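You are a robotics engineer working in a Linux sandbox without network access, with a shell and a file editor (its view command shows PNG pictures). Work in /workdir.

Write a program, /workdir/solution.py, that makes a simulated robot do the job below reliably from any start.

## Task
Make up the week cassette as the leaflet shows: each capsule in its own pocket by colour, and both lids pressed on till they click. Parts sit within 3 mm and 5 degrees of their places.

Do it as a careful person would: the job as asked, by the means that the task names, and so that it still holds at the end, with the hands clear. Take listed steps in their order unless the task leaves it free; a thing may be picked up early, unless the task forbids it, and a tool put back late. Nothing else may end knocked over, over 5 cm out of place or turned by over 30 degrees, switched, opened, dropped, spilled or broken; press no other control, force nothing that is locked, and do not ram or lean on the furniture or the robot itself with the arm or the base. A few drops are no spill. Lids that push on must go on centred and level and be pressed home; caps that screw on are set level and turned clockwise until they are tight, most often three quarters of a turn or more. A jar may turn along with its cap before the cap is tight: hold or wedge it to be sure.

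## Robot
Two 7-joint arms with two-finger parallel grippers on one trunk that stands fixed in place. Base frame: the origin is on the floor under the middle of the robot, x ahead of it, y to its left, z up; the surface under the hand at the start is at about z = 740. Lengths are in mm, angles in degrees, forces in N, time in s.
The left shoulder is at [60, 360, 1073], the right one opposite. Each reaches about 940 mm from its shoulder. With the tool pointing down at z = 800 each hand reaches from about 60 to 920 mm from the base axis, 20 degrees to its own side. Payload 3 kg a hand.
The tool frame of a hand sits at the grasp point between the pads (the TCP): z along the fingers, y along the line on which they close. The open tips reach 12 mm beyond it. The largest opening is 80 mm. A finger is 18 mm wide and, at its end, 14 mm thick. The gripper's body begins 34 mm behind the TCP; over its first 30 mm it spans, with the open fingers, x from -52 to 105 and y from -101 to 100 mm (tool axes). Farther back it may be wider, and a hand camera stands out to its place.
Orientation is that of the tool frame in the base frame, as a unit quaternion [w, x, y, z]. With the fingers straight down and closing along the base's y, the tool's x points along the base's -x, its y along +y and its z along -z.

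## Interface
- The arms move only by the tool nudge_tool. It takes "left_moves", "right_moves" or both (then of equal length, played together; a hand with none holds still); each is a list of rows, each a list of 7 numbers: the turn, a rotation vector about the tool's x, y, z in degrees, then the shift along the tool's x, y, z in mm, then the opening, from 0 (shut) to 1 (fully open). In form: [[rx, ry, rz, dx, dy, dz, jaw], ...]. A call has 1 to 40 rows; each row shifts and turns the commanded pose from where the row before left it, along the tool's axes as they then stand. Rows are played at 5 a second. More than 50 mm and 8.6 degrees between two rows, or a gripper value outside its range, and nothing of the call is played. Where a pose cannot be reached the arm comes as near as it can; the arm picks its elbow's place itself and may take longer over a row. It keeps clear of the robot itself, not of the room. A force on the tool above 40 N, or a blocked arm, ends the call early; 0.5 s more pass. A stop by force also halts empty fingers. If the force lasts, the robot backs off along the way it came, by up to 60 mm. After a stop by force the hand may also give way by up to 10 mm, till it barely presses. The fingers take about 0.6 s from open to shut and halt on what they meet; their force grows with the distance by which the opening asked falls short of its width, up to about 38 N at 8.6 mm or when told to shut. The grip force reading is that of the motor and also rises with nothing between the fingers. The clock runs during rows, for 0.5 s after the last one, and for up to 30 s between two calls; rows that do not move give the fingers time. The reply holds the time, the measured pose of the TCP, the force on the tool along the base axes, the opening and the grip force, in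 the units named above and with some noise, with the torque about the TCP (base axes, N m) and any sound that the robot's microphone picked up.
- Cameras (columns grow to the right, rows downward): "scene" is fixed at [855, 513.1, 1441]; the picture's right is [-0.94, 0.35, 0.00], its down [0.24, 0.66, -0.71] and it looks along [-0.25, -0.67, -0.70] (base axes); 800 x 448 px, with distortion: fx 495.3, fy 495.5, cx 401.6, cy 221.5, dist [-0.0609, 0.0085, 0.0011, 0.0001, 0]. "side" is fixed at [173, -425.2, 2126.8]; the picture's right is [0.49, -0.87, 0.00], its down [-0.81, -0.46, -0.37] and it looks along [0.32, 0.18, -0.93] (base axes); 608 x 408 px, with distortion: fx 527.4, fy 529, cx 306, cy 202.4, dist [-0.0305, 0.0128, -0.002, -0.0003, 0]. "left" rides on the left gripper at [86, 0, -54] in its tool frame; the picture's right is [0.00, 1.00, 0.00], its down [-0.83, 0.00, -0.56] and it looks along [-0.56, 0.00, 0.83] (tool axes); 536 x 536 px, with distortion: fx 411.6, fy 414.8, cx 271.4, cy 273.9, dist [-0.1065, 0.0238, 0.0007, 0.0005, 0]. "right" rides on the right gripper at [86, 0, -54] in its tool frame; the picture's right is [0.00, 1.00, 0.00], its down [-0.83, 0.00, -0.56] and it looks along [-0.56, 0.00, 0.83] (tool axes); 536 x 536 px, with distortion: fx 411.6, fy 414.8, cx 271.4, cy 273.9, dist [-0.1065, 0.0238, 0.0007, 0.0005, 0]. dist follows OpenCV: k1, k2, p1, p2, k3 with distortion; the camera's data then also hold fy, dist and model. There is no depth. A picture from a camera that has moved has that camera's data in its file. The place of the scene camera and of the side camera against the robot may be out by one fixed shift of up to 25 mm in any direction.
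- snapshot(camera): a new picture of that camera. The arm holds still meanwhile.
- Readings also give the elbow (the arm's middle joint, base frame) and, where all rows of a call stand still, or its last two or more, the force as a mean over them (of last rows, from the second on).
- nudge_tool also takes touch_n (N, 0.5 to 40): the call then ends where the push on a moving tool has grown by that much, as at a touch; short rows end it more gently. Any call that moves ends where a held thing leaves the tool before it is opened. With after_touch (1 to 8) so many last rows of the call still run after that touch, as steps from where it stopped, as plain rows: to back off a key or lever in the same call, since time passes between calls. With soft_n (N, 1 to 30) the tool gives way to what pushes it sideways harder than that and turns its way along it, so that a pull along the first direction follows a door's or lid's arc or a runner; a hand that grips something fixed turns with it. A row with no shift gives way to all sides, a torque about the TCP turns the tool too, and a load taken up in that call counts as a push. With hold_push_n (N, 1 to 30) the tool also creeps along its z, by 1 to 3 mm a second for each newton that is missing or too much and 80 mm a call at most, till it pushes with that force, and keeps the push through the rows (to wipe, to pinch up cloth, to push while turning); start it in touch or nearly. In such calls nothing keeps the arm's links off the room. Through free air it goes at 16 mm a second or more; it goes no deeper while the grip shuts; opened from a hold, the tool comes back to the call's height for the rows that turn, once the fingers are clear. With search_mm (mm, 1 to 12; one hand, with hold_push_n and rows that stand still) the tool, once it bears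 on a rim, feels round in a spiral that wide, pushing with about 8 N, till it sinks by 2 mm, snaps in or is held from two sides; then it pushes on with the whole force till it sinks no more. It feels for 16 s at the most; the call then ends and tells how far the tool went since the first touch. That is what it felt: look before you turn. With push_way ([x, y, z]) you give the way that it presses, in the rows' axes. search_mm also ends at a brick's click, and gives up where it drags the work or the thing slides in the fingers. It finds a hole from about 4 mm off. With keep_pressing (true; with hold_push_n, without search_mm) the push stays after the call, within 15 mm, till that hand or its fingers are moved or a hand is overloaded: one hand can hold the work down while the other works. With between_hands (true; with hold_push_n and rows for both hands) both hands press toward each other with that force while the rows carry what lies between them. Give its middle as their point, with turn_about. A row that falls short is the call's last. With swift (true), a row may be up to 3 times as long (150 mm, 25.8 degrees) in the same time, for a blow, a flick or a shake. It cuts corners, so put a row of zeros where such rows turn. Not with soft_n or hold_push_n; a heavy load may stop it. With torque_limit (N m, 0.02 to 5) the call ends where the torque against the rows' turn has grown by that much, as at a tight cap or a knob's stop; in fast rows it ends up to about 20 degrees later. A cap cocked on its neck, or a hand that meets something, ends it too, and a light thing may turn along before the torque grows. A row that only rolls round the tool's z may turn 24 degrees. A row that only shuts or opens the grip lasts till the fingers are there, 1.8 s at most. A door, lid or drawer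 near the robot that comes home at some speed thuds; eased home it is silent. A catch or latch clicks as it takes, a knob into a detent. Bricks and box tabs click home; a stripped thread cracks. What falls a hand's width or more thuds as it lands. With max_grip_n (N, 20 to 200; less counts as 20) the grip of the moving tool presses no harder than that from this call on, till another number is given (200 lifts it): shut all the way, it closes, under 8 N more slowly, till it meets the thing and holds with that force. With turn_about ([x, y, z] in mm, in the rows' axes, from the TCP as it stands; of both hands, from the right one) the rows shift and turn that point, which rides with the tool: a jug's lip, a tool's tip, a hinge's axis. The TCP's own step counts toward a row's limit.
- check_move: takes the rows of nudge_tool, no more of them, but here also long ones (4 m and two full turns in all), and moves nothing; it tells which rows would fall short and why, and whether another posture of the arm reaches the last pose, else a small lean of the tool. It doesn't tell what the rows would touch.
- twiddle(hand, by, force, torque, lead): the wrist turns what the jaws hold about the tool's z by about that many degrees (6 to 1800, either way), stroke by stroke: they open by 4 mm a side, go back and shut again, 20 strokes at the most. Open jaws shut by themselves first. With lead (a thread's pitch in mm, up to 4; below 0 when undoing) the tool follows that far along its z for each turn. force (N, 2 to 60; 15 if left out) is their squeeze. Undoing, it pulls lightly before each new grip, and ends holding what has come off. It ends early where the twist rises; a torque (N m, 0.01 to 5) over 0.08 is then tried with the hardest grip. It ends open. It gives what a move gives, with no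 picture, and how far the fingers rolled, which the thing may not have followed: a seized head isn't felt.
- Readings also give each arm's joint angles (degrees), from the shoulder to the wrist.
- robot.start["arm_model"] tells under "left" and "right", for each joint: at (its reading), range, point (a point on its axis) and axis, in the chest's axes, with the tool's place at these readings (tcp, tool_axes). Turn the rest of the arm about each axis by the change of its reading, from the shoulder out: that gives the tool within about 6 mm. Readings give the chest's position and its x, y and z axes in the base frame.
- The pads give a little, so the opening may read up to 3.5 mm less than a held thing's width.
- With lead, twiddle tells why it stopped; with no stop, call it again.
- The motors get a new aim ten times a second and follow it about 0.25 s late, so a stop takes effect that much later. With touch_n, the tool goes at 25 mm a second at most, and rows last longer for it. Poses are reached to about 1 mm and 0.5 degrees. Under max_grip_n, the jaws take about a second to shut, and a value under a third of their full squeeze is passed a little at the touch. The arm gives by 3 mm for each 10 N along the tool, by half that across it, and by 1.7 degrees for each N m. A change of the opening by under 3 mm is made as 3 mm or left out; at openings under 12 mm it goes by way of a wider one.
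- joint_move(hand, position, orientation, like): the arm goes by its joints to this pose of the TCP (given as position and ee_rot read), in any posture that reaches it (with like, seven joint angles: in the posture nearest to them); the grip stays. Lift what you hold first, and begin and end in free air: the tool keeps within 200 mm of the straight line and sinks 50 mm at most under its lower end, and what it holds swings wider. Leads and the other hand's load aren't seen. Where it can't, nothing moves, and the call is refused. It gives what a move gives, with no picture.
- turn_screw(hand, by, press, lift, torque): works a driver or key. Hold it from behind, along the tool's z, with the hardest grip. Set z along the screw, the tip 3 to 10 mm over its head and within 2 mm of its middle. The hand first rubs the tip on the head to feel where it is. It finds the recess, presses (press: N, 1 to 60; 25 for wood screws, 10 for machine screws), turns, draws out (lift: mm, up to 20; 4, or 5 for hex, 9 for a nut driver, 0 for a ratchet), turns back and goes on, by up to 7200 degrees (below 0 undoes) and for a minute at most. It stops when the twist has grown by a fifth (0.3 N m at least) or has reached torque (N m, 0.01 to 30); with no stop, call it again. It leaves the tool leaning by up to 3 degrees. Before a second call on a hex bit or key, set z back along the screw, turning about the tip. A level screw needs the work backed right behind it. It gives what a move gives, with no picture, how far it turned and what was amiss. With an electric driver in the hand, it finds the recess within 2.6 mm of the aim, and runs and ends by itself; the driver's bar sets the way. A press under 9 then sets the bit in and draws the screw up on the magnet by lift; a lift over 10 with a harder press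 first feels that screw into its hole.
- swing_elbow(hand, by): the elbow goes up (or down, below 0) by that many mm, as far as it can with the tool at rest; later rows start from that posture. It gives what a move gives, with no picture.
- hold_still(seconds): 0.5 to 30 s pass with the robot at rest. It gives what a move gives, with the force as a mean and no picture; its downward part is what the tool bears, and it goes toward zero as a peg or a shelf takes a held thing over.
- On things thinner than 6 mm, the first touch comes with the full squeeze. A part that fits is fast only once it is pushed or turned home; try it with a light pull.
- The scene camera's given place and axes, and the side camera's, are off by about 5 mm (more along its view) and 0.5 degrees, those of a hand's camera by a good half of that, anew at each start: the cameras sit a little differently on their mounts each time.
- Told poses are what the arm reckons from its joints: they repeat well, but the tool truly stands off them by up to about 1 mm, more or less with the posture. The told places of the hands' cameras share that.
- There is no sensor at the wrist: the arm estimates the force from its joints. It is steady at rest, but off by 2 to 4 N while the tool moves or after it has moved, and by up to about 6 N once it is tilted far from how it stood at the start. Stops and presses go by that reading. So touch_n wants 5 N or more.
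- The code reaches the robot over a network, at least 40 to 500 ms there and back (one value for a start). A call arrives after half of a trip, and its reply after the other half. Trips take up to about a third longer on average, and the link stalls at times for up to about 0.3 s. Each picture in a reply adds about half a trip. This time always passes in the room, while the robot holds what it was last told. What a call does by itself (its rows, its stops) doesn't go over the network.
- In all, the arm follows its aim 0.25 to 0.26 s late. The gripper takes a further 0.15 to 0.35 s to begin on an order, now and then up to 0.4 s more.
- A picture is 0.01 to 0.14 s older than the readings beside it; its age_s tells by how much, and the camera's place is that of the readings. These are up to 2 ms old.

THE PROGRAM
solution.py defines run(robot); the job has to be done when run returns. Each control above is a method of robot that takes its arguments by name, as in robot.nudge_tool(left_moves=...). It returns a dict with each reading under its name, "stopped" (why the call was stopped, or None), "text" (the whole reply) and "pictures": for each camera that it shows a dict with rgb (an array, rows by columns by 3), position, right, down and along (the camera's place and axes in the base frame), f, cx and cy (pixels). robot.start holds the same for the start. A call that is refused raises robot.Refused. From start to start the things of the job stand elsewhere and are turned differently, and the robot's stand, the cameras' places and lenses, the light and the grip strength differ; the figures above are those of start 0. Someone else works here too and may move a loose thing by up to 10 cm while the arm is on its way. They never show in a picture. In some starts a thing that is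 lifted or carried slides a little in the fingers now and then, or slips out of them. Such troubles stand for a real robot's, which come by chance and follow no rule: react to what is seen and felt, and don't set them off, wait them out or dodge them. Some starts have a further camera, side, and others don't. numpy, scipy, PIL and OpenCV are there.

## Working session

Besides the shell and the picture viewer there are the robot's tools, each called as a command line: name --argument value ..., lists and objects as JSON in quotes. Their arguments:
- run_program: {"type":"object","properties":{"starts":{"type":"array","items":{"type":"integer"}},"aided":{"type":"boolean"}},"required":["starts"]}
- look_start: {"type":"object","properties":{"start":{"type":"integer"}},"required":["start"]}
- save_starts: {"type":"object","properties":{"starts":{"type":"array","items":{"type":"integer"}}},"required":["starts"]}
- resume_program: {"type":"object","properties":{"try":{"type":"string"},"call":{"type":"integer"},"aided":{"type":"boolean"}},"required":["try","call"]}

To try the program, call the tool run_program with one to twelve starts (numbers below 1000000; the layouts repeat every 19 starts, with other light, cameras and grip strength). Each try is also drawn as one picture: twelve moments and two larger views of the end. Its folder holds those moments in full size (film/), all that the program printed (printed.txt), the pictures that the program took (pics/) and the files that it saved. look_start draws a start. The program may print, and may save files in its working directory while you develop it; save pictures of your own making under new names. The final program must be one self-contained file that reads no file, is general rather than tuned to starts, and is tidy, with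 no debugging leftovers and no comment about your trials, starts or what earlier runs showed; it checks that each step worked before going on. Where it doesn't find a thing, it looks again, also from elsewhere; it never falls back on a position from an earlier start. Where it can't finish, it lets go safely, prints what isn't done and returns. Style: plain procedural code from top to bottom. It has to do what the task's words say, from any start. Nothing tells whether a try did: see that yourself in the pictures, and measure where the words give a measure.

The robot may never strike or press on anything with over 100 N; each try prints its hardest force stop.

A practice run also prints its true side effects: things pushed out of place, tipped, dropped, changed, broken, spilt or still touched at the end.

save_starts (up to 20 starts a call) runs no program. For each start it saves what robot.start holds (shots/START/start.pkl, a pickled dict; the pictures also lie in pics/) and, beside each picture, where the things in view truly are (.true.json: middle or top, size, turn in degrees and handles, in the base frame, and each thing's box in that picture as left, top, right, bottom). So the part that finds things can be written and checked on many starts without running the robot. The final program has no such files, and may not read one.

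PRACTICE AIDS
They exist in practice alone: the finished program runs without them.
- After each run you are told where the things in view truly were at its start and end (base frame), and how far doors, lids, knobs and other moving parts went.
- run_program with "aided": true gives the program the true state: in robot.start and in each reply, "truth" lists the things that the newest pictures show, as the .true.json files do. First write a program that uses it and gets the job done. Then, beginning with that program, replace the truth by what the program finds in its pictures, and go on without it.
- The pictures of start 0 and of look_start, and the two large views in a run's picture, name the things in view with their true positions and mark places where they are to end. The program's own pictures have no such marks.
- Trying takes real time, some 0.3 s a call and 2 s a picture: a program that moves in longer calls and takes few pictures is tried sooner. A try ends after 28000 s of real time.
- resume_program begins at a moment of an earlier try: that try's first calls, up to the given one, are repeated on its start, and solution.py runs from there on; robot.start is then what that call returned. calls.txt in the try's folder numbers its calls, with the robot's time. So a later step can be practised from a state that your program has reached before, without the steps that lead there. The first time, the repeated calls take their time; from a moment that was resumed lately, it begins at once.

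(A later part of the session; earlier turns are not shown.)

View /workdir/runs/044_start134/film.png

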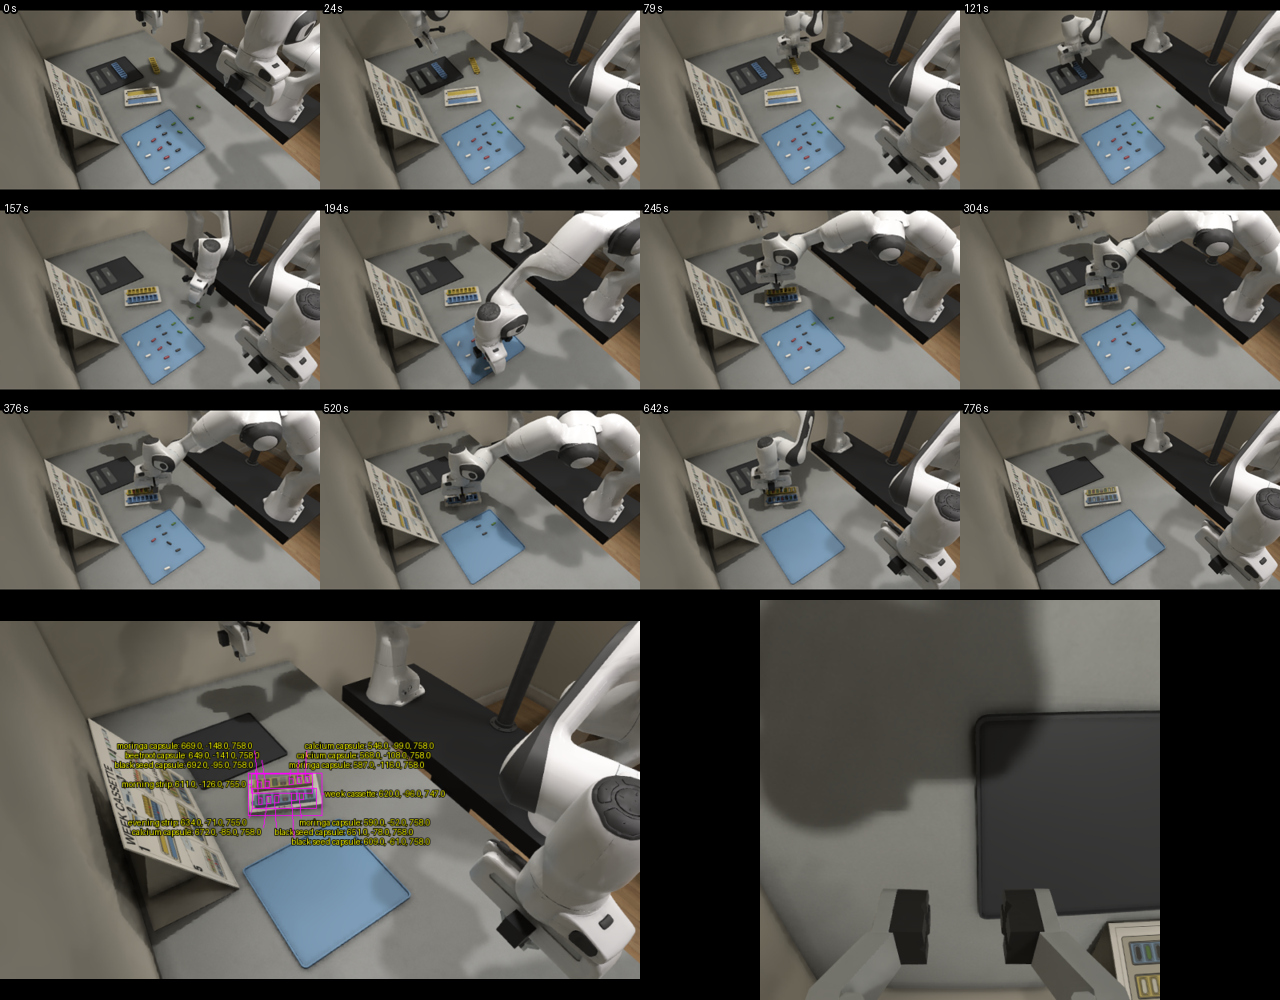

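```bash
cd /workdir; head -5 runs/044_start134/calls.txt | cut -c1-300; cut -d' ' -f3- runs/044_start134/calls.txt | sed -E 's/[0-9.]+/N/g' | sort | uniq -c | sort -rn | head -20 | cut -c1-200; ls runs/044_start134/pics | wc -l; ls runs/044_start134/pics | head
```

```text
1 3.0 s nudge_tool
2 4.9 s nudge_tool
3 5.8 s nudge_tool
4 5.9 s snapshot
5 8.2 s nudge_tool
    347 s nudge_tool
     95 s snapshot
198
000_left.json
000_left.png
000_right.json
000_right.png
000_scene.json
000_scene.png
000_side.json
000_side.png
005_left.json
005_left.png
```

```bash
cd /workdir; cat > tmp/end044.txt <<'E'
130 639 -121 82 609 -121 82 668 -129 82 611 -95 172 602 -161 -8 606 -139 172 609 -118 -8 675 -81 173 617 -51 -8 662 -170 -8 672 -103 -8 615 -74 172 665 -146 -7 670 -126 -8 676 -60 -8 602 -183 172
131 710 -141 -179 715 -171 -179 714 -110 -179 777 -168 91 710 -172 -89 733 -171 -90 709 -109 -89 690 -172 -88 646 -172 -89 753 -110 -89 644 -111 -90 667 -173 -89 687 -110 -89 756 -170 -87 733 -111 -89 666 -112 91
132 652 -243 149 640 -270 149 671 -220 148 692 -303 58 637 -268 59 618 -256 59 675 -291 -122 655 -281 -122 600 -244 -121 705 -242 -122 613 -183 -121 581 -233 57 649 -208 59 667 -219 -120 724 -251 -122 631 -194 58
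133 664 -188 -127 690 -202 -127 643 -167 -127 612 -205 141 686 -205 144 702 -188 143 714 -171 142 675 -223 -37 646 -257 -37 660 -241 142 653 -152 143 666 -134 -36 629 -188 -37 639 -170 -37 601 -223 143 727 -153 143
134 620 -96 158 611 -126 158 634 -71 158 629 -133 68 608 -125 -112 590 -52 -113 632 -69 -112 587 -116 68 568 -108 -112 546 -99 -111 651 -78 -113 672 -85 67 692 -95 67 649 -141 -112 609 -61 -112 669 -148 -112
135 684 -155 -66 710 -139 -66 656 -164 -66 703 -123 24 658 -169 -156 719 -164 -155 694 -103 25 685 -83 -157 640 -128 -155 728 -185 -156 684 -229 24 738 -203 22 651 -148 -156 712 -142 -156 666 -188 23 675 -209 -156
136 644 -177 -100 675 -179 -100 616 -168 -100 670 -205 -10 673 -183 -10 677 -162 173 681 -139 169 685 -118 -10 623 -129 -10 667 -226 -8 603 -237 170 662 -249 -10 619 -150 170 615 -173 -9 626 -108 -10 608 -215 171
137 658 -114 163 654 -144 163 670 -87 163 712 -162 74 649 -142 -107 670 -150 74 666 -86 -107 624 -71 -107 707 -99 -107 587 -124 -105 603 -65 73 608 -130 -107 730 -103 71 693 -155 -107 645 -78 -107 629 -135 73
138 694 -37 2 689 -6 2 692 -67 2 670 -5 -88 694 -5 92 741 -64 92 648 -7 -88 716 -4 92 759 -2 -85 738 -3 -88 631 -70 92 653 -66 92 673 -67 -88 695 -66 -88 717 -64 -88 626 -7 -88
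139 665 -183 -152 683 -208 -152 656 -155 -152 698 -198 118 681 -210 -62 738 -179 -64 718 -190 116 614 -178 -64 621 -239 118 690 -135 -63 672 -144 -62 640 -232 -61 633 -166 -62 651 -157 -62 593 -186 118 660 -220 -64
140 678 -115 159 671 -145 159 692 -88 159 648 -135 69 669 -143 -111 647 -69 69 709 -160 69 729 -168 69 626 -128 -111 731 -101 69 667 -78 69 606 -119 -111 626 -62 -111 689 -87 69 709 -94 -111 688 -153 69
141 600 -214 177 603 -245 177 607 -185 177 620 -247 87 604 -184 -93 664 -250 -94 642 -248 86 577 -243 86 555 -243 85 533 -241 -94 537 -180 86 647 -188 -94 581 -185 -95 599 -244 -93 624 -187 -93 558 -181 87
E
python3 tmp/jd.py < tmp/end044.txt
```

```text
130 strips 0.3 mm 0 deg | capsules worst 2.1 (to strip 1.9) mm, 1 deg max |dx| 1.3 |dy| 2.0 wrong [] pockets 13
131 strips 1.1 mm 0 deg | capsules worst 2.1 (to strip 1.9) mm, 2 deg max |dx| 1.5 |dy| 2.0 wrong [] pockets 13
132 strips 0.8 mm 1 deg | capsules worst 2.4 (to strip 1.9) mm, 2 deg max |dx| 1.7 |dy| 2.4 wrong [] pockets 13
133 strips 0.9 mm 0 deg | capsules worst 2.9 (to strip 2.1) mm, 2 deg max |dx| 0.9 |dy| 2.9 wrong [] pockets 13
134 strips 1.6 mm 0 deg | capsules worst 2.1 (to strip 1.8) mm, 1 deg max |dx| 1.5 |dy| 2.1 wrong [] pockets 13
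135 strips 1.1 mm 0 deg | capsules worst 3.5 (to strip 2.6) mm, 2 deg max |dx| 2.2 |dy| 2.7 wrong [] pockets 13
136 strips 1.1 mm 0 deg | capsules worst 1.8 (to strip 1.4) mm, 3 deg max |dx| 1.8 |dy| 1.2 wrong [] pockets 13
137 strips 1.0 mm 0 deg | capsules worst 2.0 (to strip 2.2) mm, 2 deg max |dx| 1.5 |dy| 1.6 wrong [] pockets 13
138 strips 1.2 mm 0 deg | capsules worst 3.2 (to strip 2.6) mm, 3 deg max |dx| 2.0 |dy| 2.8 wrong [] pockets 13
139 strips 1.6 mm 0 deg | capsules worst 2.7 (to strip 2.6) mm, 2 deg max |dx| 2.5 |dy| 1.6 wrong [] pockets 13
140 strips 0.6 mm 0 deg | capsules worst 2.3 (to strip 2.1) mm, 0 deg max |dx| 1.6 |dy| 2.1 wrong [] pockets 13
141 strips 1.6 mm 0 deg | capsules worst 2.6 (to strip 2.0) mm, 2 deg max |dx| 2.4 |dy| 2.6 wrong [] pockets 13
```

```bash
cd /workdir; cat > tmp/jd2.py <<'E'
import sys,numpy as np
def loc(p,o,yaw): a=np.radians(yaw); return np.array([[np.cos(a),np.sin(a)],[-np.sin(a),np.cos(a)]])@(p[:2]-o[:2])
A=[]
for l in sys.stdin:
    v=np.array(l.split(),float); n=int(v[0]); v=v[1:].reshape(-1,3); c=v[0]
    D=[]
    for t in v[3:]:
        p=loc(t,c,c[2]); r=int(np.sign(p[1])); i=int(round(p[0]/22)); d=p-(22*i,30*r); D.append((r,i,*d))
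    D=np.array(sorted(D)); A.append(D)
    print(n,'strips',[loc(v[i],c,c[2]).round(1).tolist() for i in (1,2)])
    print('   dx',' '.join('%4.1f'%x for x in D[:,2])); print('   dy',' '.join('%4.1f'%x for x in D[:,3]))
A=np.vstack(A); print('mean',A[:,2:].mean(0),'sd',A[:,2:].std(0)); print(np.histogram(np.hypot(A[:,2],A[:,3]),np.arange(0,4.1,.5)))
E
python3 tmp/jd2.py < tmp/end044.txt; python3 - <<'E'
import re
L=[l.split() for l in open('/workdir/runs/044_start134/calls.txt')]
print(len(L))
E
cat /workdir/runs/044_start134/pics/005_left.json
```

```text
130 strips [[-4.2, 29.7], [-3.9, -29.8]]
   dx -1.3  0.9 -0.6  0.4  0.6 -0.4 -0.5 -0.8 -0.4 -1.2 -0.1 -0.8  0.3
   dy  0.4  0.8 -1.4 -0.2 -0.1  1.8 -2.0  1.1  0.2  0.1  1.3  0.3  1.5
131 strips [[-4.5, 30.1], [-4.5, -30.9]]
   dx  0.5 -1.5  0.4  0.5 -0.5 -0.5 -0.5 -1.5 -0.5  0.5 -1.5 -0.4 -1.5
   dy -0.2  0.4 -2.0 -1.4  0.2 -1.1 -1.8 -0.2  0.4  1.0  0.6  1.2 -0.1
132 strips [[-3.6, 29.3], [-4.4, -29.5]]
   dx  0.2 -0.9 -0.5 -1.4 -0.8 -1.7  0.8 -0.4 -0.1 -0.0  0.4  0.1  0.0
   dy -0.2  1.8  1.7  1.5 -1.2 -1.3  0.8 -0.7  1.0 -0.8 -1.3 -2.4 -2.0
133 strips [[-4.5, 29.2], [-4.1, -29.4]]
   dx -0.3 -0.1  0.7 -0.9  0.9 -0.1  0.1  0.3 -0.9  0.3 -0.7  0.7 -0.1
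   dy -0.9 -0.5 -0.8  2.0 -1.3  0.7 -0.7 -0.3  0.3 -2.2 -0.2 -1.3 -2.9
134 strips [[-2.9, 31.2], [-3.6, -28.4]]
   dx -0.4 -0.1  0.0 -1.0  1.3  0.3  1.1  0.3 -0.2  0.3  1.1 -0.3  1.5
   dy  2.1  0.3  1.7  0.5  1.7  0.4 -0.1  0.9  0.9  1.4  0.9  0.6  0.5
135 strips [[-4.0, 30.3], [-3.2, -29.2]]
   dx  1.4  2.2  2.2  0.8  1.7  1.6  0.6  0.6  0.5 -0.5  0.5  1.3 -0.2
   dy  0.8  2.7  0.6  0.1 -0.2 -0.1  0.2  0.3  0.4  0.9 -1.7 -2.0 -0.2
136 strips [[-3.4, 30.9], [-4.0, -29.1]]
   dx  1.2  0.4 -0.2  1.1 -0.3  0.2  0.8  0.2  1.5  0.9  1.1  0.3  1.8
   dy  0.3  1.0  0.7  0.7  1.1  0.0  0.1 -0.2 -0.1 -0.4  0.5  1.2  0.2
137 strips [[-4.9, 29.9], [-3.6, -29.3]]
   dx  0.4  1.5  0.5  1.0  1.1  0.9  0.3 -1.5 -0.0  0.4 -0.4 -0.9 -1.0
   dy -1.6  1.3  0.9 -0.6 -1.2 -0.8  0.1 -1.0  0.9 -0.6 -1.4 -0.1  0.3
138 strips [[-3.9, 31.2], [-3.0, -29.9]]
   dx  1.9  2.0 -0.0 -0.0  0.0  2.0 -0.9 -0.9 -0.9  1.1  1.1  1.2  0.2
   dy -0.8  2.4  0.8  1.0  2.2  1.4  2.4  1.6  2.8  2.0  2.2  2.4  2.7
139 strips [[-4.2, 30.5], [-5.2, -28.9]]
   dx -0.6 -2.5  0.2 -1.7 -1.3 -1.0 -0.3  0.5 -0.1 -1.5 -0.2  1.1 -0.9
   dy -0.6 -1.1  0.5 -0.0  1.6 -1.2  0.7  1.1 -1.3  1.4  0.3  1.5 -1.2
140 strips [[-4.2, 30.5], [-3.4, -30.2]]
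   dx -0.5  0.6 -0.2  1.5  1.4  1.5 -0.6 -1.1 -1.0 -1.6 -1.2 -0.1 -0.2
   dy -2.1 -0.7 -0.1 -0.6 -1.8 -0.8  1.2  0.9  1.9 -0.6 -0.6  0.8 -0.5
141 strips [[-4.6, 30.8], [-5.5, -29.3]]
   dx -1.6 -0.6 -2.4 -1.5 -0.3 -1.3  0.2  0.3  0.3 -0.6 -0.5 -0.6 -0.5
   dy  1.6  1.8 -0.2  2.0 -0.8 -0.7  2.6  1.8  1.9  0.0  0.2  1.3  0.5
mean [0.00319335 0.24820994] sd [0.95483445 1.21350352]
(array([13, 38, 39, 31, 25,  8,  2,  0]), array([0. , 0.5, 1. , 1.5, 2. , 2.5, 3. , 3.5, 4. ]))
442
{"position": [379.8, 259.1, 1039.2], "right": [-0.0017, 1.0, 0.0004], "down": [0.9438, 0.0015, 0.3306], "along": [0.3306, 0.001, -0.9438], "f": 411.6, "cx": 271.4, "cy": 273.9, "fy": 414.8, "dist": [-0.1065, 0.0238, 0.0007, 0.0005, 0], "model": "radial", "age_s": 0.029}
```

```bash
cd /workdir; cat src/a_head.py src/f_arms.py src/j_run.py
```

```text
"""Make up the week cassette as the leaflet shows: strips, morning capsules, evening capsules, lids.

Lengths are in mm, angles in degrees, and a pose is a 4 x 4 matrix.  The frame of the cassette, the mat, a strip
or a lid lies in the middle of its top, with z up and x along it, away from the tab.  The frame of a capsule lies
in its middle, with x along it.  The frame of a hand lies at the grasp point, with z up the fingers, y along the
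line on which they close and the camera on the side of -x.
"""
from contextlib import suppress

import cv2
import numpy as np
from scipy.spatial.transform import Rotation

TABLE = 740.0
WORK_AREA = (300, 950, -760, 480)
UP = np.array([0.0, 0.0, 1.0])

CASSETTE, STRIP, POCKET, LID, HANDLE = (96, 62), (80, 19), (8.4, 15.9), (83, 21.7), (16, 6)  # half sizes
MAT, SHEET = (140, 135), (210, 148.5)
CASSETTE_HEIGHT, STRIP_HEIGHT, LID_HEIGHT, HANDLE_HEIGHT = 14.0, 18.0, 7.5, 11.9
RIM_HEIGHT, RIM_WIDTH, MAT_FLOOR = 8.0, 4.0, 4.0
CAPSULE_RADIUS, CAPSULE_CORE = 4.7, 7.9
STRIP_SEAT, LID_SEAT, CAPSULE_SEAT = 10.0, 2.0, -6.0  # height of each over the top of what takes it
FLOORS = (4, 0, 8, 14, 24)  # heights on which a loose strip or lid may rest: tray, table, rim, cassette, strips
ROWS = {"morning": 30.0, "evening": -30.0}
POCKETS = 22.0 * np.arange(-3, 4)
DRAWING_SCALE, DRAWING_PLACE = 0.718, 126.0  # the picture from above, right of the sheet's middle

HUES = {"red": 6, "evening": 132, "green": 242, "morning": 280}  # as angles in the plane of log(R / G) and log(B / G)
CONTRAST_AXES = np.array([(0.25, 1, -0.5), (0.25, 0, 1), (0.25, -1, -0.5)])  # shade counts less than hue

TOOL_AXES = np.diag([-1.0, 1.0, -1.0, 1.0])
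SIDES = {"left": 1, "right": -1}
FINGER_TIP, FINGER_WIDTH, FINGER_THICKNESS = 12.4, 18.0, 14.0
HAND_CORNERS = np.array([(-105, 0, 34), (-105, 35, 34), (-32, 101, 34), (32, 101, 34), (52, 30, 34), (52, 0, 34),
                         (9, 30, -12), (-9, 30, -12)])
HAND_HULL = np.vstack([np.linspace(HAND_CORNERS[:-1], HAND_CORNERS[1:], 6).reshape(-1, 3) * (1, side, 1)
                       for side in (1, -1)])
GRIP_FORCE = 20
RESTING_JOINTS = (10, -5, 0, 130, 0, 55, 0)  # of the left arm
TURN_COSTS = (0, 0.7, 2.5, 16, 18, 16, 12)  # of taking a capsule with the hand turned from it by 0, 15, ... 90 degrees


# ---------------------------------------------------------------- arms

def hand_pose(work, hand):
    w, x, y, z = work["reading"][hand + "_ee_rot"]
    frame = pose(work["reading"][hand + "_position"])
    frame[:3, :3] = Rotation.from_quat([x, y, z, w]).as_matrix()
    return frame @ TOOL_AXES


def grip_width(work, hand):
    return work["reading"][hand + "_width"]


def outward(work, hand, frame):
    """The level direction from an arm's shoulder to a place."""
    return unit((frame[:3, 3] - work["shoulder"][hand]) * (1, 1, 0))


def easy_yaw(work, hand, frame):
    """The hand's yaw at which its wrist stands in the middle of its range."""
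    x, y, _ = outward(work, hand, frame)
    return np.degrees(np.arctan2(y, x)) - 45 * SIDES[hand]


def sheet_gap(work, frame):
    """How far a hand at this pose keeps from the leaflet."""
    if work["sheet"] is None:
        return np.inf
    hull = carry(inverse(work["sheet"]) @ frame, HAND_HULL)
    return np.min(np.maximum(hull[:, 2], np.abs(hull[:, 0]) - SHEET[0] - 4))


def strain(work, hand, frame):
    """How awkward a pose is for an arm: 0 when easy, infinite when out of reach or too near the leaflet."""
    wrist = frame[:3, 3] + 207 * frame[:3, 2] - 88 * outward(work, hand, frame)
    stretch = np.linalg.norm(wrist - work["shoulder"][hand])
    twist = abs(wrap(yaw_of(frame) - easy_yaw(work, hand, frame)))
    room = sheet_gap(work, frame)
    if stretch > 712 or room < 5:
        return np.inf
    return (max(0, stretch - 685) / 8 + twist / 200 + max(0, twist - 140) ** 2 / 30 + max(0, 25 - room) / 6
            + np.linalg.norm(lean_of(frame)) / 4)


def leanings(work, hand, frame):
    """Ways to tip the fingers outward, which adds reach and takes the hand back from the leaflet."""
    return [angle * np.cross(outward(work, hand, frame), UP)[:2] for angle in (0, 6, 12, 20)]


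def play(work, hand, rows, **options):
    """Play rows of turn and shift, with the fingers as they were last told.  Returns why it stopped, or None."""
    rows = [[*map(float, row), work["opening"][hand] / 80] for row in rows]
    if SLIP(work, hand, rows): return work["reading"]["stopped"] or "slip"  #DBG
    for first in range(0, len(rows), 40):
        work["reading"] = work["robot"].nudge_tool(**{hand + "_moves": rows[first:first + 40]}, **options)
        work["heard"] += work["reading"].get("heard") or ""
        if work["reading"].get("heard"): LOG('heard', work["reading"]["heard"])  #DBG
        if work["reading"]["stopped"]:
            LOG('stopped', hand, work["reading"]["stopped"].replace("the force on the tool changed by as much as was asked; the commanded pose now lies on the row's line, as far along as the tool got", "touch")[8:], PS(hand_pose(work, hand)))  #DBG
            break
    return work["reading"]["stopped"]


def row_between(first, second):
    step = inverse(first @ TOOL_AXES) @ second @ TOOL_AXES
    return [*Rotation.from_matrix(step[:3, :3]).as_rotvec(degrees=True), *step[:3, 3]]


def move(work, hand, *goals, step=35.0):
    """Go through the poses in straight lines, turning the way that the wrist allows and keeping off the leaflet."""
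    here = last = hand_pose(work, hand)
    expected = easy_yaw(work, hand, here) + SIDES[hand] * (work["reading"][hand + "_joint angles"][6] + 45)
    yaw = expected + wrap(yaw_of(here) - expected)
    rows = []
    for goal in goals:
        turn, tip = wrap(yaw_of(goal) - yaw), lean_of(goal) - lean_of(here)
        if abs(turn) > 15:
            turn = easy_yaw(work, hand, goal) + wrap(yaw_of(goal) - easy_yaw(work, hand, goal)) - yaw
        shift = goal[:3, 3] - here[:3, 3]
        count = int(max(np.linalg.norm(shift) / step, (abs(turn) + np.linalg.norm(tip)) / 8)) + 1
        for part in np.arange(1, count + 1) / count:
            frame = pose(here[:3, 3] + part * shift, yaw + part * turn, lean_of(here) + part * tip)
            if sheet_gap(work, frame) < 2:
                frame = shifted(frame, (2 - sheet_gap(work, frame)) * work["sheet"][:3, 2])
            pieces = int(gap(last, frame)[0] / 48) + 1
            rows += [np.divide(row_between(last, frame), pieces)] * pieces
            last = frame
        rows.append([0] * 6)
        here, yaw = goal, yaw + turn
    stopped = play(work, hand, rows)
    if gap(hand_pose(work, hand), goals[-1])[0] > 4: LOG('off goal', hand, PS(goals[-1]), PS(hand_pose(work, hand)), work["reading"][hand + "_joint angles"])  #DBG
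    return not stopped


def settle(work, hand, goal, within):
    """Correct the hand's pose till it is within so many mm of the goal.  Tells whether it came near."""
    for _ in range(4):
        distance, angle = gap(hand_pose(work, hand), goal)
        if distance < within and angle < 0.6 * within:
            return True
        if not move(work, hand, goal):
            return False
    distance, angle = gap(hand_pose(work, hand), goal)
    LOG('settle', round(distance, 2), round(angle, 2))  #DBG
    return distance < within + 1.5 and angle < within + 0.5


def raised(frame, height):
    return shifted(frame, height * UP)


def rise(work, hand, z):
    """Go straight up to that height, if the hand is lower."""
    here = hand_pose(work, hand)
    return here[2, 3] > z - 2 or move(work, hand, raised(here, z - here[2, 3]), step=15.0)


def is_contorted(work, hand):
    return abs(work["reading"][hand + "_joint angles"][2]) > 45


def travel(work, hand, goal):
    """Take an empty hand to a pose by way of a height at which it passes over everything."""
    if work["busy"] not in (hand, None):
        park(work, work["busy"])
    if is_contorted(work, hand):
        park(work, hand)
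    work["busy"] = hand
    rise(work, hand, TABLE + 70)
    if goal[2, 3] < TABLE + 70:
        return move(work, hand, raised(goal, TABLE + 70 - goal[2, 3]), goal)
    return move(work, hand, goal)


def park(work, hand):
    """Take an arm out of the way, and there back to its usual posture if it has drifted from that."""
    place = (540, 520 * SIDES[hand], TABLE + 210)
    rise(work, hand, TABLE + 130)
    move(work, hand, pose(place))
    work["busy"] = None
    if is_contorted(work, hand):
        LOG('CONTORTED', work["reading"][hand + "_joint angles"])  #DBG
        robot, like = work["robot"], [angle * SIDES[hand] ** (joint + 1) for joint, angle in enumerate(RESTING_JOINTS)]
        with suppress(robot.Refused):
            work["reading"] = robot.joint_move(hand=hand, position=list(place), orientation=[0, 0, 1, 0], like=like)
        LOG('now', work["reading"][hand + "_joint angles"], work["reading"]["stopped"])  #DBG


def lower(work, hand, depth, careful, force=8, way=-UP):
    """Go down by depth, the last part of it slowly, and stop at a touch.  Tells whether there was one."""
    down = (hand_pose(work, hand) @ TOOL_AXES)[:3, :3].T @ way
    rows = []
    for length, step in ((depth - careful, 4.0), (min(depth, careful), 1.3)):
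        count = int(np.ceil(max(length, 0) / step))
        rows += [[0, 0, 0, *(down * length / max(count, 1))]] * count
    return bool(rows) and bool(play(work, hand, rows, touch_n=force))


def creep(work, hand, shift, step=0.5, **options):
    """Shift the hand slowly along the base axes from where it was last told to be.  Returns why it stopped, or None."""
    count = int(np.linalg.norm(shift) / step) + 1
    row = [0, 0, 0, *((hand_pose(work, hand) @ TOOL_AXES)[:3, :3].T @ shift / count)]
    return play(work, hand, [row] * count, **options)


def touch_down(work, hand, seat):
    """Lower a held part toward where the hand is at the seat pose.  Returns how far above that it stops."""
    creep(work, hand, (seat[2, 3] - 5 - hand_pose(work, hand)[2, 3]) * UP, 0.6, touch_n=7)
    LOG('lowered', PS(inverse(seat) @ hand_pose(work, hand)), work["reading"][hand + "_force"], JOLT(work))  #DBG
    return hand_pose(work, hand)[2, 3] - seat[2, 3]


def set_fingers(work, hand, opening):
    work["opening"][hand] = opening
    play(work, hand, [[0] * 6] * 3, max_grip_n=GRIP_FORCE)
    return grip_width(work, hand)


def look(work, hand, picture=None):
    """A view from a hand's camera, of a new picture unless one is given."""
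    picture = picture or work["robot"].snapshot(camera=hand)["pictures"][hand]
    frame = camera_pose(picture) @ inverse(work["told"][hand])
    view = make_view(picture, frame, work["mount"][hand], work["gain"][hand])
    KEEP(work, hand, picture, view)  #DBG
    return dict(hiding_fingers(view, grip_width(work, hand)), whole=view["free"])


# ---------------------------------------------------------------- the job

def make_up(work):
    """Do the leaflet's steps in their order.  Returns what is left undone."""
    for round_number in range(3):
        if take_stock(work, round_number):
            break
    if work["plan"] is None or work["cassette"] is None or work["mat"] is None:
        return ["anything: the leaflet, the cassette or the mat was not found"]
    for name in ROWS:
        LOG('=== strip', name, work["reading"]["time_s"])  #DBG
        if not seat_strip(work, name):
            return [f"the {name} strip and all steps after it"]
    pockets = [(name, index) for name in ROWS for index in range(len(POCKETS))]
    for _ in range(2):
        for name, index in pockets:
            LOG('=== pocket', name, index, work["reading"]["time_s"])  #DBG
            fill_pocket(work, name, index)
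        check_pockets(work)
        if len(work["filled"]) == len(pockets):
            break
    undone = [f"{name} pocket {index + 1}" for name, index in pockets
              if work["filled"].get((name, index)) != work["plan"][name][index]]
    if undone:
        return undone + ["the lids"]
    LOG('=== lids', work["reading"]["time_s"])  #DBG
    undone = [f"the {name} lid" for name in ROWS if not close_strip(work, name)]
    FINAL(work)  #DBG
    return undone


def run(robot):
    start = robot.start
    chest = np.array(start["chest position"])
    work = {"robot": robot, "reading": start, "busy": None, "opening": dict.fromkeys(SIDES, 80.0),
            "shoulder": {hand: chest + start["arm_model"][hand]["point"][0] for hand in SIDES},
            "told": {}, "mount": {}, "gain": {}, "sheet": None, "plan": None, "cassette": None, "mat": None,
            "strips": {}, "lids": [], "capsules": [], "misses": [], "doubts": [], "heard": "",
            "seated": set(), "filled": {}, "closed": set()}
    HOOK(work)  #DBG
    try:
        park(work, "right")
        undone = make_up(work)
    except robot.Refused as refusal:
        undone = [f"the rest, after a refused move ({refusal})"]
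    for hand in SIDES:
        if work["opening"][hand] == 0 and grip_width(work, hand) > 3:
            lower(work, hand, hand_pose(work, hand)[2, 3] - TABLE - FINGER_TIP, 30)
            let_go(work, hand)
        park(work, hand)
    print("Not done: " + ", ".join(undone) if undone else "The cassette is made up and both lids have clicked.")
```

View /workdir/start0/pics/000_scene.png

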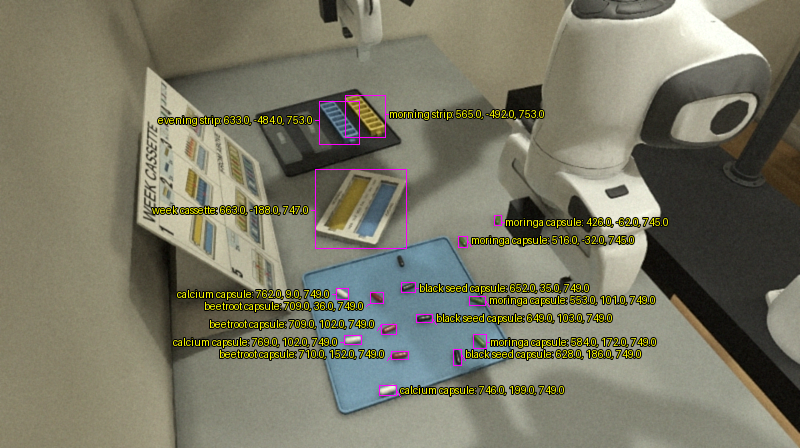

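```bash
cd /workdir; cat src/i_caps.py
```

```text
# ---------------------------------------------------------------- capsules

def capsule_distance(frame, points):
    """How far points lie from a capsule's skin, seen from above."""
    return box_distance(frame, (CAPSULE_CORE, 0), points) - CAPSULE_RADIUS


def ground_height(work, points, skip, margin=1.4):
    """The height of the highest thing at or right beside each point; the capsule skip is left out."""
    height = np.full(points.shape[:-1], TABLE)
    if work["mat"] is not None:
        distance = box_distance(work["mat"], np.subtract(MAT, 10), points) - 10
        height[distance < margin] = TABLE + RIM_HEIGHT
        height[distance < -RIM_WIDTH - margin] = TABLE + MAT_FLOOR
    boxes = footprints(work) + [(work["cassette"] @ seat_of(name), STRIP) for name in work["seated"]]
    boxes += [(raised(lid, HANDLE_HEIGHT), HANDLE) for lid in work["lids"]]
    for frame, half in boxes:
        height = np.maximum(height, np.where(box_distance(frame, half, points) < margin, frame[2, 3], 0))
    low, high = points.reshape(-1, 3).min(axis=0) - 20, points.reshape(-1, 3).max(axis=0) + 20
    for other in work["capsules"]:
        if other is not skip and np.all((low < other["pose"][:3, 3])[:2] & (other["pose"][:3, 3] < high)[:2]):
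            near = capsule_distance(other["pose"], points) < margin + 1
            height = np.maximum(height, np.where(near, other["pose"][2, 3] + CAPSULE_RADIUS, 0))
    return height


def finger_soles(shut, opening):
    """Points of the fingers' ends on their way between two openings, in the frame of the hand."""
    reach = np.linspace(shut / 2, opening / 2 + FINGER_THICKNESS, 9)
    return grid(np.linspace(-0.5, 0.5, 5) * FINGER_WIDTH, np.concatenate([reach, -reach]), -FINGER_TIP)


def plan_grasp(work, hand, capsule, near_yaw=None):
    """The best way to take a capsule past the rim and its neighbours: by its sides and deep, where there is room.

    Returns its cost, the hand's pose and the opening.
    """
    centre, options = capsule["pose"][:3, 3], []
    misses = [yaw_of(miss) for other, miss in work["misses"]
              if other == hand and np.linalg.norm(miss[:2, 3] - centre[:2]) < 12]
    along_walls = [wrap(yaw_of(work[key]) + side - yaw_of(capsule["pose"]), 180)
                   for key in ("mat", "cassette") for side in (0, 90)]
    for turn in [*range(-75, 105, 15), *along_walls]:
        extent = 2 * (CAPSULE_RADIUS + CAPSULE_CORE * abs(np.sin(np.radians(turn))))
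        for yaw in yaw_of(capsule["pose"]) + turn + np.array([0, 180]):
            if near_yaw is not None and abs(wrap(yaw - near_yaw)) > 20:
                continue
            base_cost = np.interp(abs(turn), range(0, 105, 15), TURN_COSTS)
            base_cost += sum(2 + 3 * (abs(wrap(miss - yaw, 180)) < 35) for miss in misses)
            for lean in leanings(work, hand, capsule["pose"]):
                frame = pose(centre, yaw, lean) @ pose((0, 0, FINGER_TIP))
                cost = base_cost + strain(work, hand, raised(frame, -3))
                for play_room in (4.5, 2.5) if cost < np.inf else ():
                    shifts = grid((0, 3, -3, 6, -6, 7.3, -7.3), (0, play_room - 2, 2 - play_room), 0)
                    opening = extent + 2 * play_room
                    soles = carry(frame, finger_soles(extent, opening) + shifts[:, None])
                    options.append((cost + (4.5 - play_room) / 2, frame, opening, shifts, soles))
    if not options:
        return np.inf, None, work["opening"][hand]
    soles = np.array([option[4] for option in options])
    clearance = 0.6 - 0.4 * min(len(misses), 2)
    depths = np.minimum((soles[..., 2] - ground_height(work, soles, capsule)).min(axis=2) - clearance, 3.8)
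    costs = np.array([cost + shifts[:, 0] ** 2 / 12 + np.abs(shifts[:, 1]) / 3 for cost, _, _, shifts, _ in options])
    costs += np.minimum(2.5 * (3.8 - depths) ** 2, 10 - depths) + 20 * np.minimum(depths, 0) ** 2
    best, place = np.unravel_index(np.argmin(costs), costs.shape)
    _, frame, opening, shifts, _ = options[best]
    return costs[best, place], frame @ pose(shifts[place] - depths[best, place] * UP), opening


def plan_release(work, hand, held, place, yaws):
    """The cost and the pose of a hand that holds the capsule over a place, along one of the yaws, tips just clear."""
    options = []
    for yaw in yaws:
        for lean in leanings(work, hand, place):
            frame = pose((0, 0, 0), yaw - yaw_of(held), lean)
            lowest = carry(frame, finger_soles(0, 34))[:, 2].min()
            frame[:3, 3] = place[:3, 3] - carry(frame, held[:3, 3]) * (1, 1, 0) - lowest * UP
            options.append((strain(work, hand, frame), frame))
    return min(options, key=lambda option: option[0])


def pocket_pose(work, name, index):
    return work["cassette"] @ seat_of(name) @ pose((POCKETS[index], 0, 0), 90)


def plan_filling(work, hand, held, name, index):
    pocket = raised(pocket_pose(work, name, index), 1.5)
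    return plan_release(work, hand, held, pocket, yaw_of(pocket) + np.array([0, 180]))


def forget(work, capsule):
    work["capsules"] = [other for other in work["capsules"] if other is not capsule]


def close_in_on(work, hand, capsule):
    """Bring the hand over a capsule, looking twice on the way.  Returns the capsule as seen from there, or None."""
    work["opening"][hand] = 40
    if not travel(work, hand, raised(plan_grasp(work, hand, capsule)[1], 70)):
        return None
    first = look(work, hand)
    note_capsules(work, [without_sheet(work, first)])
    near = [other for other in work["capsules"] if np.linalg.norm(other["pose"][:2, 3] - capsule["pose"][:2, 3]) < 12]
    alike = [other for other in near if other["colour"] == capsule["colour"]]
    if alike:
        capsule = alike[0]
    elif len(apart([capsule] + near)) > len(near):
        work["capsules"].append(capsule)
    else:
        return None
    _, grasp, work["opening"][hand] = plan_grasp(work, hand, capsule)
    if grasp is None or not move(work, hand, raised(grasp, 70), raised(grasp, 24)):
        return None
    second = look(work, hand)
    starts = [capsule["pose"] @ pose(shift) for shift in grid((0, 3, -3), (0, 3, -3), 0)]
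    frame, share, _ = best_fit([first, second], capsule_outline, starts, (3, 3, 1, 0.01, 3, 8), (3, 1.5, 1), 0.85)
    LOG('capsule', hand, capsule["colour"], PS(frame), round(share, 2), TRUE(work, 'capsule', frame), '' if alike else 'UNSEEN')  #DBG
    if share < 0.7 or not alike and judge_capsule(second, frame)[0] != capsule["colour"]:
        forget(work, capsule)
        return None
    if abs(frame[2, 3] - capsule["pose"][2, 3]) < 1.8:
        frame = pose((*frame[:2, 3], capsule["pose"][2, 3]), yaw_of(frame))
        frame, _, _ = fit_outline([second], capsule_outline, frame, (3, 3, 0.01, 0.01, 0.01, 8), (2, 1.5, 1))
    capsule["pose"] = frame
    return capsule


def pick_capsule(work, hand, capsule):
    """Take up the capsule under the hand.  Returns its pose in the hand, or None."""
    _, grasp, opening = plan_grasp(work, hand, capsule, yaw_of(hand_pose(work, hand)))
    if grasp is None:
        return None
    LOG('  grasp', PS(inverse(capsule["pose"]) @ grasp), 'open', round(opening, 1))  #DBG
    work["opening"][hand] = opening
    if not move(work, hand, raised(grasp, 13)) or not settle(work, hand, raised(grasp, 13), 0.7):
        return None
    touched = lower(work, hand, hand_pose(work, hand)[2, 3] - grasp[2, 3], 5)
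    if not touched and 0.4 < hand_pose(work, hand)[2, 3] - grasp[2, 3] < 1.6:
        lower(work, hand, hand_pose(work, hand)[2, 3] - grasp[2, 3], 5)
    held = inverse(hand_pose(work, hand)) @ capsule["pose"]
    LOG('  held', PS(held), end=' ')  #DBG
    if hand_pose(work, hand)[2, 3] > grasp[2, 3] + 1.5:
        LOG('STOPPED HIGH')  #DBG
        return None
    set_fingers(work, hand, 0)
    LOG(grip_width(work, hand))  #DBG
    lifted = holds_capsule(work, hand) and rise(work, hand, max(TABLE + 55, grasp[2, 3] + 20))
    if not lifted or not holds_capsule(work, hand):
        set_fingers(work, hand, opening)
        return None
    forget(work, capsule)
    yaw = 0.0 if grip_width(work, hand) < 13 else wrap(yaw_of(held), 180)
    return pose((held[0, 3], 0, held[2, 3]), yaw, lean_of(held))


def holds_capsule(work, hand):
    return work["opening"][hand] == 0 and 6.5 < grip_width(work, hand) < 27


def let_go(work, hand):
    set_fingers(work, hand, grip_width(work, hand) + 9)


def free_place(work, hand, half):
    """The nearest flat and free place of that half size that both arms reach with ease."""
    spots = grid(np.arange(430, 700, 10), np.arange(-120, 200, 10), 0)
    around = ground_height(work, spots[:, None] + grid(*[np.arange(-size, size + 1, 4) for size in half], 0), None, 3.0)
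    reach = np.maximum(*[np.linalg.norm((spots - shoulder)[:, :2], axis=1) for shoulder in work["shoulder"].values()])
    costs = np.linalg.norm((spots - hand_pose(work, hand)[:3, 3])[:, :2], axis=1) + 10 * np.maximum(reach - 735, 0)
    best = np.argmin(costs + 1e4 * (np.ptp(around, axis=1) > 0) + 1e4 * (around[:, 0] > TABLE + MAT_FLOOR))
    return pose(spots[best] + around[best, 0] * UP)


def lay_down(work, hand, held, colour):
    """Lay the held capsule on a free place.  Tells whether it got there."""
    place = free_place(work, hand, (32, 32))
    _, goal = plan_release(work, hand, held, place, np.arange(-20, 21, 10))
    goal = raised(goal, max(0.9, place[2, 3] + CAPSULE_RADIUS + 0.2 - (goal @ held)[2, 3]))
    move(work, hand, *way_round(work, hand, raised(goal, TABLE + 55 - goal[2, 3])), raised(goal, 13))
    arrived = holds_capsule(work, hand)
    if arrived:
        lower(work, hand, hand_pose(work, hand)[2, 3] - goal[2, 3], 5)
        frame = hand_pose(work, hand) @ held
        work["capsules"].append({"pose": pose((*frame[:2, 3], place[2, 3] + CAPSULE_RADIUS), yaw_of(frame)),
                                 "colour": colour})
    let_go(work, hand)
    rise(work, hand, TABLE + 70)
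    return arrived


def way_round(work, hand, goal):
    """The shortest way to a pose that keeps a capsule from passing over the cassette, as far as that can be done."""
    x, y, z = carry(inverse(work["cassette"]), goal[:3, 3])
    end, side = np.add(CASSETTE, 16) * (1, np.sign(y))
    detours = [[], [(x, side)]]
    for sign in (1, -1):
        detours += [[(sign * end, side)], [(sign * end, side), (x, side)], [(sign * end, -side), (sign * end, side)],
                    [(sign * end, -side), (sign * end, side), (x, side)]]
    options = []
    for detour in detours:
        way = [shifted(goal, carry(work["cassette"], (*point, z)) - goal[:3, 3]) for point in detour] + [goal]
        corners = np.array([frame[:3, 3] for frame in [hand_pose(work, hand)] + way])
        points = np.linspace(corners[:-1], corners[1:], 50)
        risk = 1 + 15 * (box_distance(work["cassette"], CASSETTE, points) < 10)
        length = np.sum(risk.mean(axis=0) * np.linalg.norm(np.diff(corners, axis=0), axis=1))
        options.append((length + 40 * sum(strain(work, hand, frame) for frame in way[:-1]), way))
    return min(options, key=lambda option: option[0])[1]


def check_held(work, hand, view, held, colour):
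    """The held capsule's pose in the hand; None unless the view shows it lying well there and of that colour."""
    view = from_hand(dict(view, free=view["whole"]))
    frame, share, _ = fit_outline([view], capsule_outline, held, (3, 0.3, 0.7, 0.01, 3, 3), (3.5, 2, 1))
    LOG('  in hand', PS(frame), round(share, 2))  #DBG
    body = colour_at([view], carry(frame, grid(np.arange(-9, 1), np.arange(-2, 3), 0)))
    if share < 0.7 or np.linalg.norm(lean_of(frame)) > 20 or body is None:
        return None
    if capsule_colour(body, 1.6 * pad_colour(view, grip_width(work, hand)), 0.33) != colour: LOG('WRONG COLOUR', body)  #DBG
    return frame if capsule_colour(body, 1.6 * pad_colour(view, grip_width(work, hand)), 0.33) == colour else None


def drop_in(work, hand, held, name, index):
    """Carry the held capsule to its pocket and let it go there, if all looks right."""
    for _ in range(3):
        cost, goal = plan_filling(work, hand, held, name, index)
        arrived = cost < np.inf and move(work, hand, *way_round(work, hand, raised(goal, 22)))
        if not arrived or not holds_capsule(work, hand):
            return
        view = look(work, hand)
        if not track_cassette(work, [hiding(view, carry(view["hand"] @ held, grid((-16, 16), (-6, 6), (-6, 6))))]):
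            return
        held = check_held(work, hand, view, held, work["plan"][name][index])
        if held is None:
            return
        cost, goal = plan_filling(work, hand, held, name, index)
        if cost == np.inf or not move(work, hand, raised(goal, 7)):
            return
        if settle(work, hand, raised(goal, 7), 0.9) and holds_capsule(work, hand):
            lower(work, hand, hand_pose(work, hand)[2, 3] - goal[2, 3], 4)
            let_go(work, hand)
            return


def view_pocket(work, hand, name, index):
    """A close view of a pocket, with the cassette's place brought up to date; None if the cassette is not found."""
    for _ in range(3):
        pocket = pocket_pose(work, name, index)
        stands = [pocket @ pose(yaw=yaw) @ pose((ahead, 0, height), 0, (0, tip))
                  for ahead, height, tip in ((35, 40, 0), (15, 55, 0), (0, 76, 0), (-15, 55, -15)) for yaw in (0, 180)]
        travel(work, hand, min(stands, key=lambda stand: strain(work, hand, stand) + stand[2, 3] / 15))
        view = look(work, hand)
        if track_cassette(work, [view]):
            return view
        if not find_cassette_again(work, hand):
            break
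    return None


def pocket_content(work, view, name, index):
    """The colour of the capsule that lies in a pocket, "empty", or None where that is not clear."""
    pocket = pocket_pose(work, name, index)
    inside = colour_at([view], carry(pocket, grid(np.arange(-6, 7, 2), (-2, -1, 0, 1, 2), CAPSULE_SEAT + 2)))
    ground = colour_at([view], carry(pocket, grid(np.arange(-10, 11, 4), (-11, 11), 0)))
    if inside is None or ground is None:
        return None
    LOG('  pocket', name, index, np.log(inside / inside[1]), round(np.log(inside.mean() / ground.mean()), 2), capsule_colour(inside, 0.78 * ground), REL(work, pocket))  #DBG
    return "empty" if hue_of(inside) == name else capsule_colour(inside, 0.78 * ground)


def lies_well(work, view, name, index):
    """Whether the capsule in a pocket lies straight, with its far end on the floor and not up on the rim."""
    pocket = pocket_pose(work, name, index)
    far = -np.sign(carry(inverse(pocket), view["camera"][:3, 3])[0])
    end = colour_at([view], carry(pocket, grid(far * np.arange(7, 10), (-1.5, 0, 1.5), CAPSULE_SEAT)))
    rim = [colour_at([view], carry(pocket, grid(far * 16, y + np.arange(-1, 1.1, 0.5), 0))) for y in range(-6, 7, 3)]
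    if end is not None and hue_of(end) == name or any(colour is not None and hue_of(colour) != name for colour in rim):
        LOG('  skew NOT FLAT', REL(work, pocket))  #DBG
        return False
    frame, _, _ = fit_outline([view], capsule_outline, raised(pocket, CAPSULE_SEAT),
                              (2, 1, 0.1, 0.01, 0.01, 0.01), (3, 1.5, 1))
    LOG('  skew', capsule_skew(view, frame), PS(inverse(pocket) @ frame), REL(work, pocket))  #DBG
    return abs(capsule_skew(view, frame)) < 2.5


def plan_stroke(work, hand, name, index):
    """A pose in which an edge of the shut fingers lies along a pocket's capsule, and the way across it from there."""
    options = []
    for yaw in (0, 180):
        pocket = pocket_pose(work, name, index) @ pose(yaw=yaw)
        for side in (1, -1):
            edge = pocket @ pose((0, 6.5 * side, -3), 0, (-20 * side, 0))
            frame = edge @ pose((0, -FINGER_THICKNESS * side, FINGER_TIP))
            options.append((strain(work, hand, frame), frame, -side * pocket[:3, 1]))
    return min(options, key=lambda option: option[0])


def straighten(work, name, index):
    """Roll a capsule that lies askew against its pocket's side till it lies straight."""
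    hand = min(SIDES, key=lambda hand: plan_stroke(work, hand, name, index)[0] + 2 * (hand != work["busy"]))
    for _ in range(6):
        view = view_pocket(work, hand, name, index)
        cost, frame, across = plan_stroke(work, hand, name, index)
        if view is None or cost == np.inf or lies_well(work, view, name, index):
            return
        set_fingers(work, hand, 0)
        if travel(work, hand, raised(frame, 12)) and settle(work, hand, raised(frame, 12), 0.5):
            lower(work, hand, 13.5, 10, 14)
            LOG('  stroke', hand, PS(inverse(frame) @ hand_pose(work, hand)), round(hand_pose(work, hand)[2, 3] - frame[2, 3], 1), work["reading"][hand + "_force"], end=' ')  #DBG
            axes = (hand_pose(work, hand) @ TOOL_AXES)[:3, :3].T
            play(work, hand, [[0, 0, 0, *(axes @ step)] for step in [-UP] + [across] * 6])
            LOG('->', round(hand_pose(work, hand)[2, 3] - frame[2, 3], 1), work["reading"][hand + "_force"])  #DBG
        rise(work, hand, TABLE + 70)
        work["opening"][hand] = 18


def choose_capsule(work, name, index):
    """The hand and the capsule to go on with, and whether that hand also reaches the pocket."""
    filling = {hand: plan_filling(work, hand, pose((0, 0, -9)), name, index)[0] for hand in SIDES}
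    options = []
    for capsule in work["capsules"]:
        if capsule["colour"] == work["plan"][name][index]:
            for hand in SIDES:
                direct = filling[hand] <= max(5, min(filling.values()))
                cost = plan_grasp(work, hand, capsule)[0] + (filling[hand] if direct else 12)
                cost += 2 * (hand != work["busy"])
                cost += max(0, box_distance(work["mat"], MAT, capsule["pose"][:3, 3]) - 150) / 5
                if cost < np.inf:
                    options.append((cost, hand, capsule, direct))
    return min(options, key=lambda option: option[0])[1:] if options else None


def bring_capsule(work, name, index):
    """Take a capsule of the pocket's colour there, or to a place from which that is easier.  False after a mishap."""
    choice = choose_capsule(work, name, index)
    if choice is None:
        return False
    hand, capsule, direct = choice
    place = capsule["pose"][:3, 3]
    capsule = close_in_on(work, hand, capsule)
    held = None if capsule is None else pick_capsule(work, hand, capsule)
    if held is None:
        work["misses"].append((hand, pose(place, yaw_of(hand_pose(work, hand)))))
        return False
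    if not direct or FINGER_TIP + held[2, 3] < 2 or grip_width(work, hand) > 13:
        return lay_down(work, hand, held, capsule["colour"])
    drop_in(work, hand, held, name, index)
    if holds_capsule(work, hand):
        lay_down(work, hand, held, capsule["colour"])
        return False
    view = view_pocket(work, hand, name, index)
    content = None if view is None else pocket_content(work, view, name, index)
    if content in ("empty", None):
        return False
    work["filled"][name, index] = content
    if not lies_well(work, view, name, index):
        straighten(work, name, index)
    return True


def fill_pocket(work, name, index):
    """Go on till a capsule lies in the pocket; after each mishap the whole table is looked over anew."""
    mishaps = 0
    for _ in range(20):
        if (name, index) in work["filled"] or mishaps > 7:
            break
        if not bring_capsule(work, name, index):
            LOG('MISHAP')  #DBG
            mishaps += 1
            take_stock(work, mishaps)
            check_pockets(work)


def check_pockets(work):
    """Look into all pockets and note what lies in them."""
    hand = min(SIDES, key=lambda hand: plan_filling(work, hand, pose((0, 0, -9)), "morning", 3)[0])
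    work["opening"][hand] = 80
    for name in ROWS:
        for middle, indices in ((1, (0, 1, 2)), (4, (3, 4, 5, 6))):
            view = view_pocket(work, hand, name, middle)
            for index in indices if view is not None else ():
                content = pocket_content(work, view, name, index)
                if content == "empty":
                    work["filled"].pop((name, index), None)
                elif content:
                    work["filled"][name, index] = content
```

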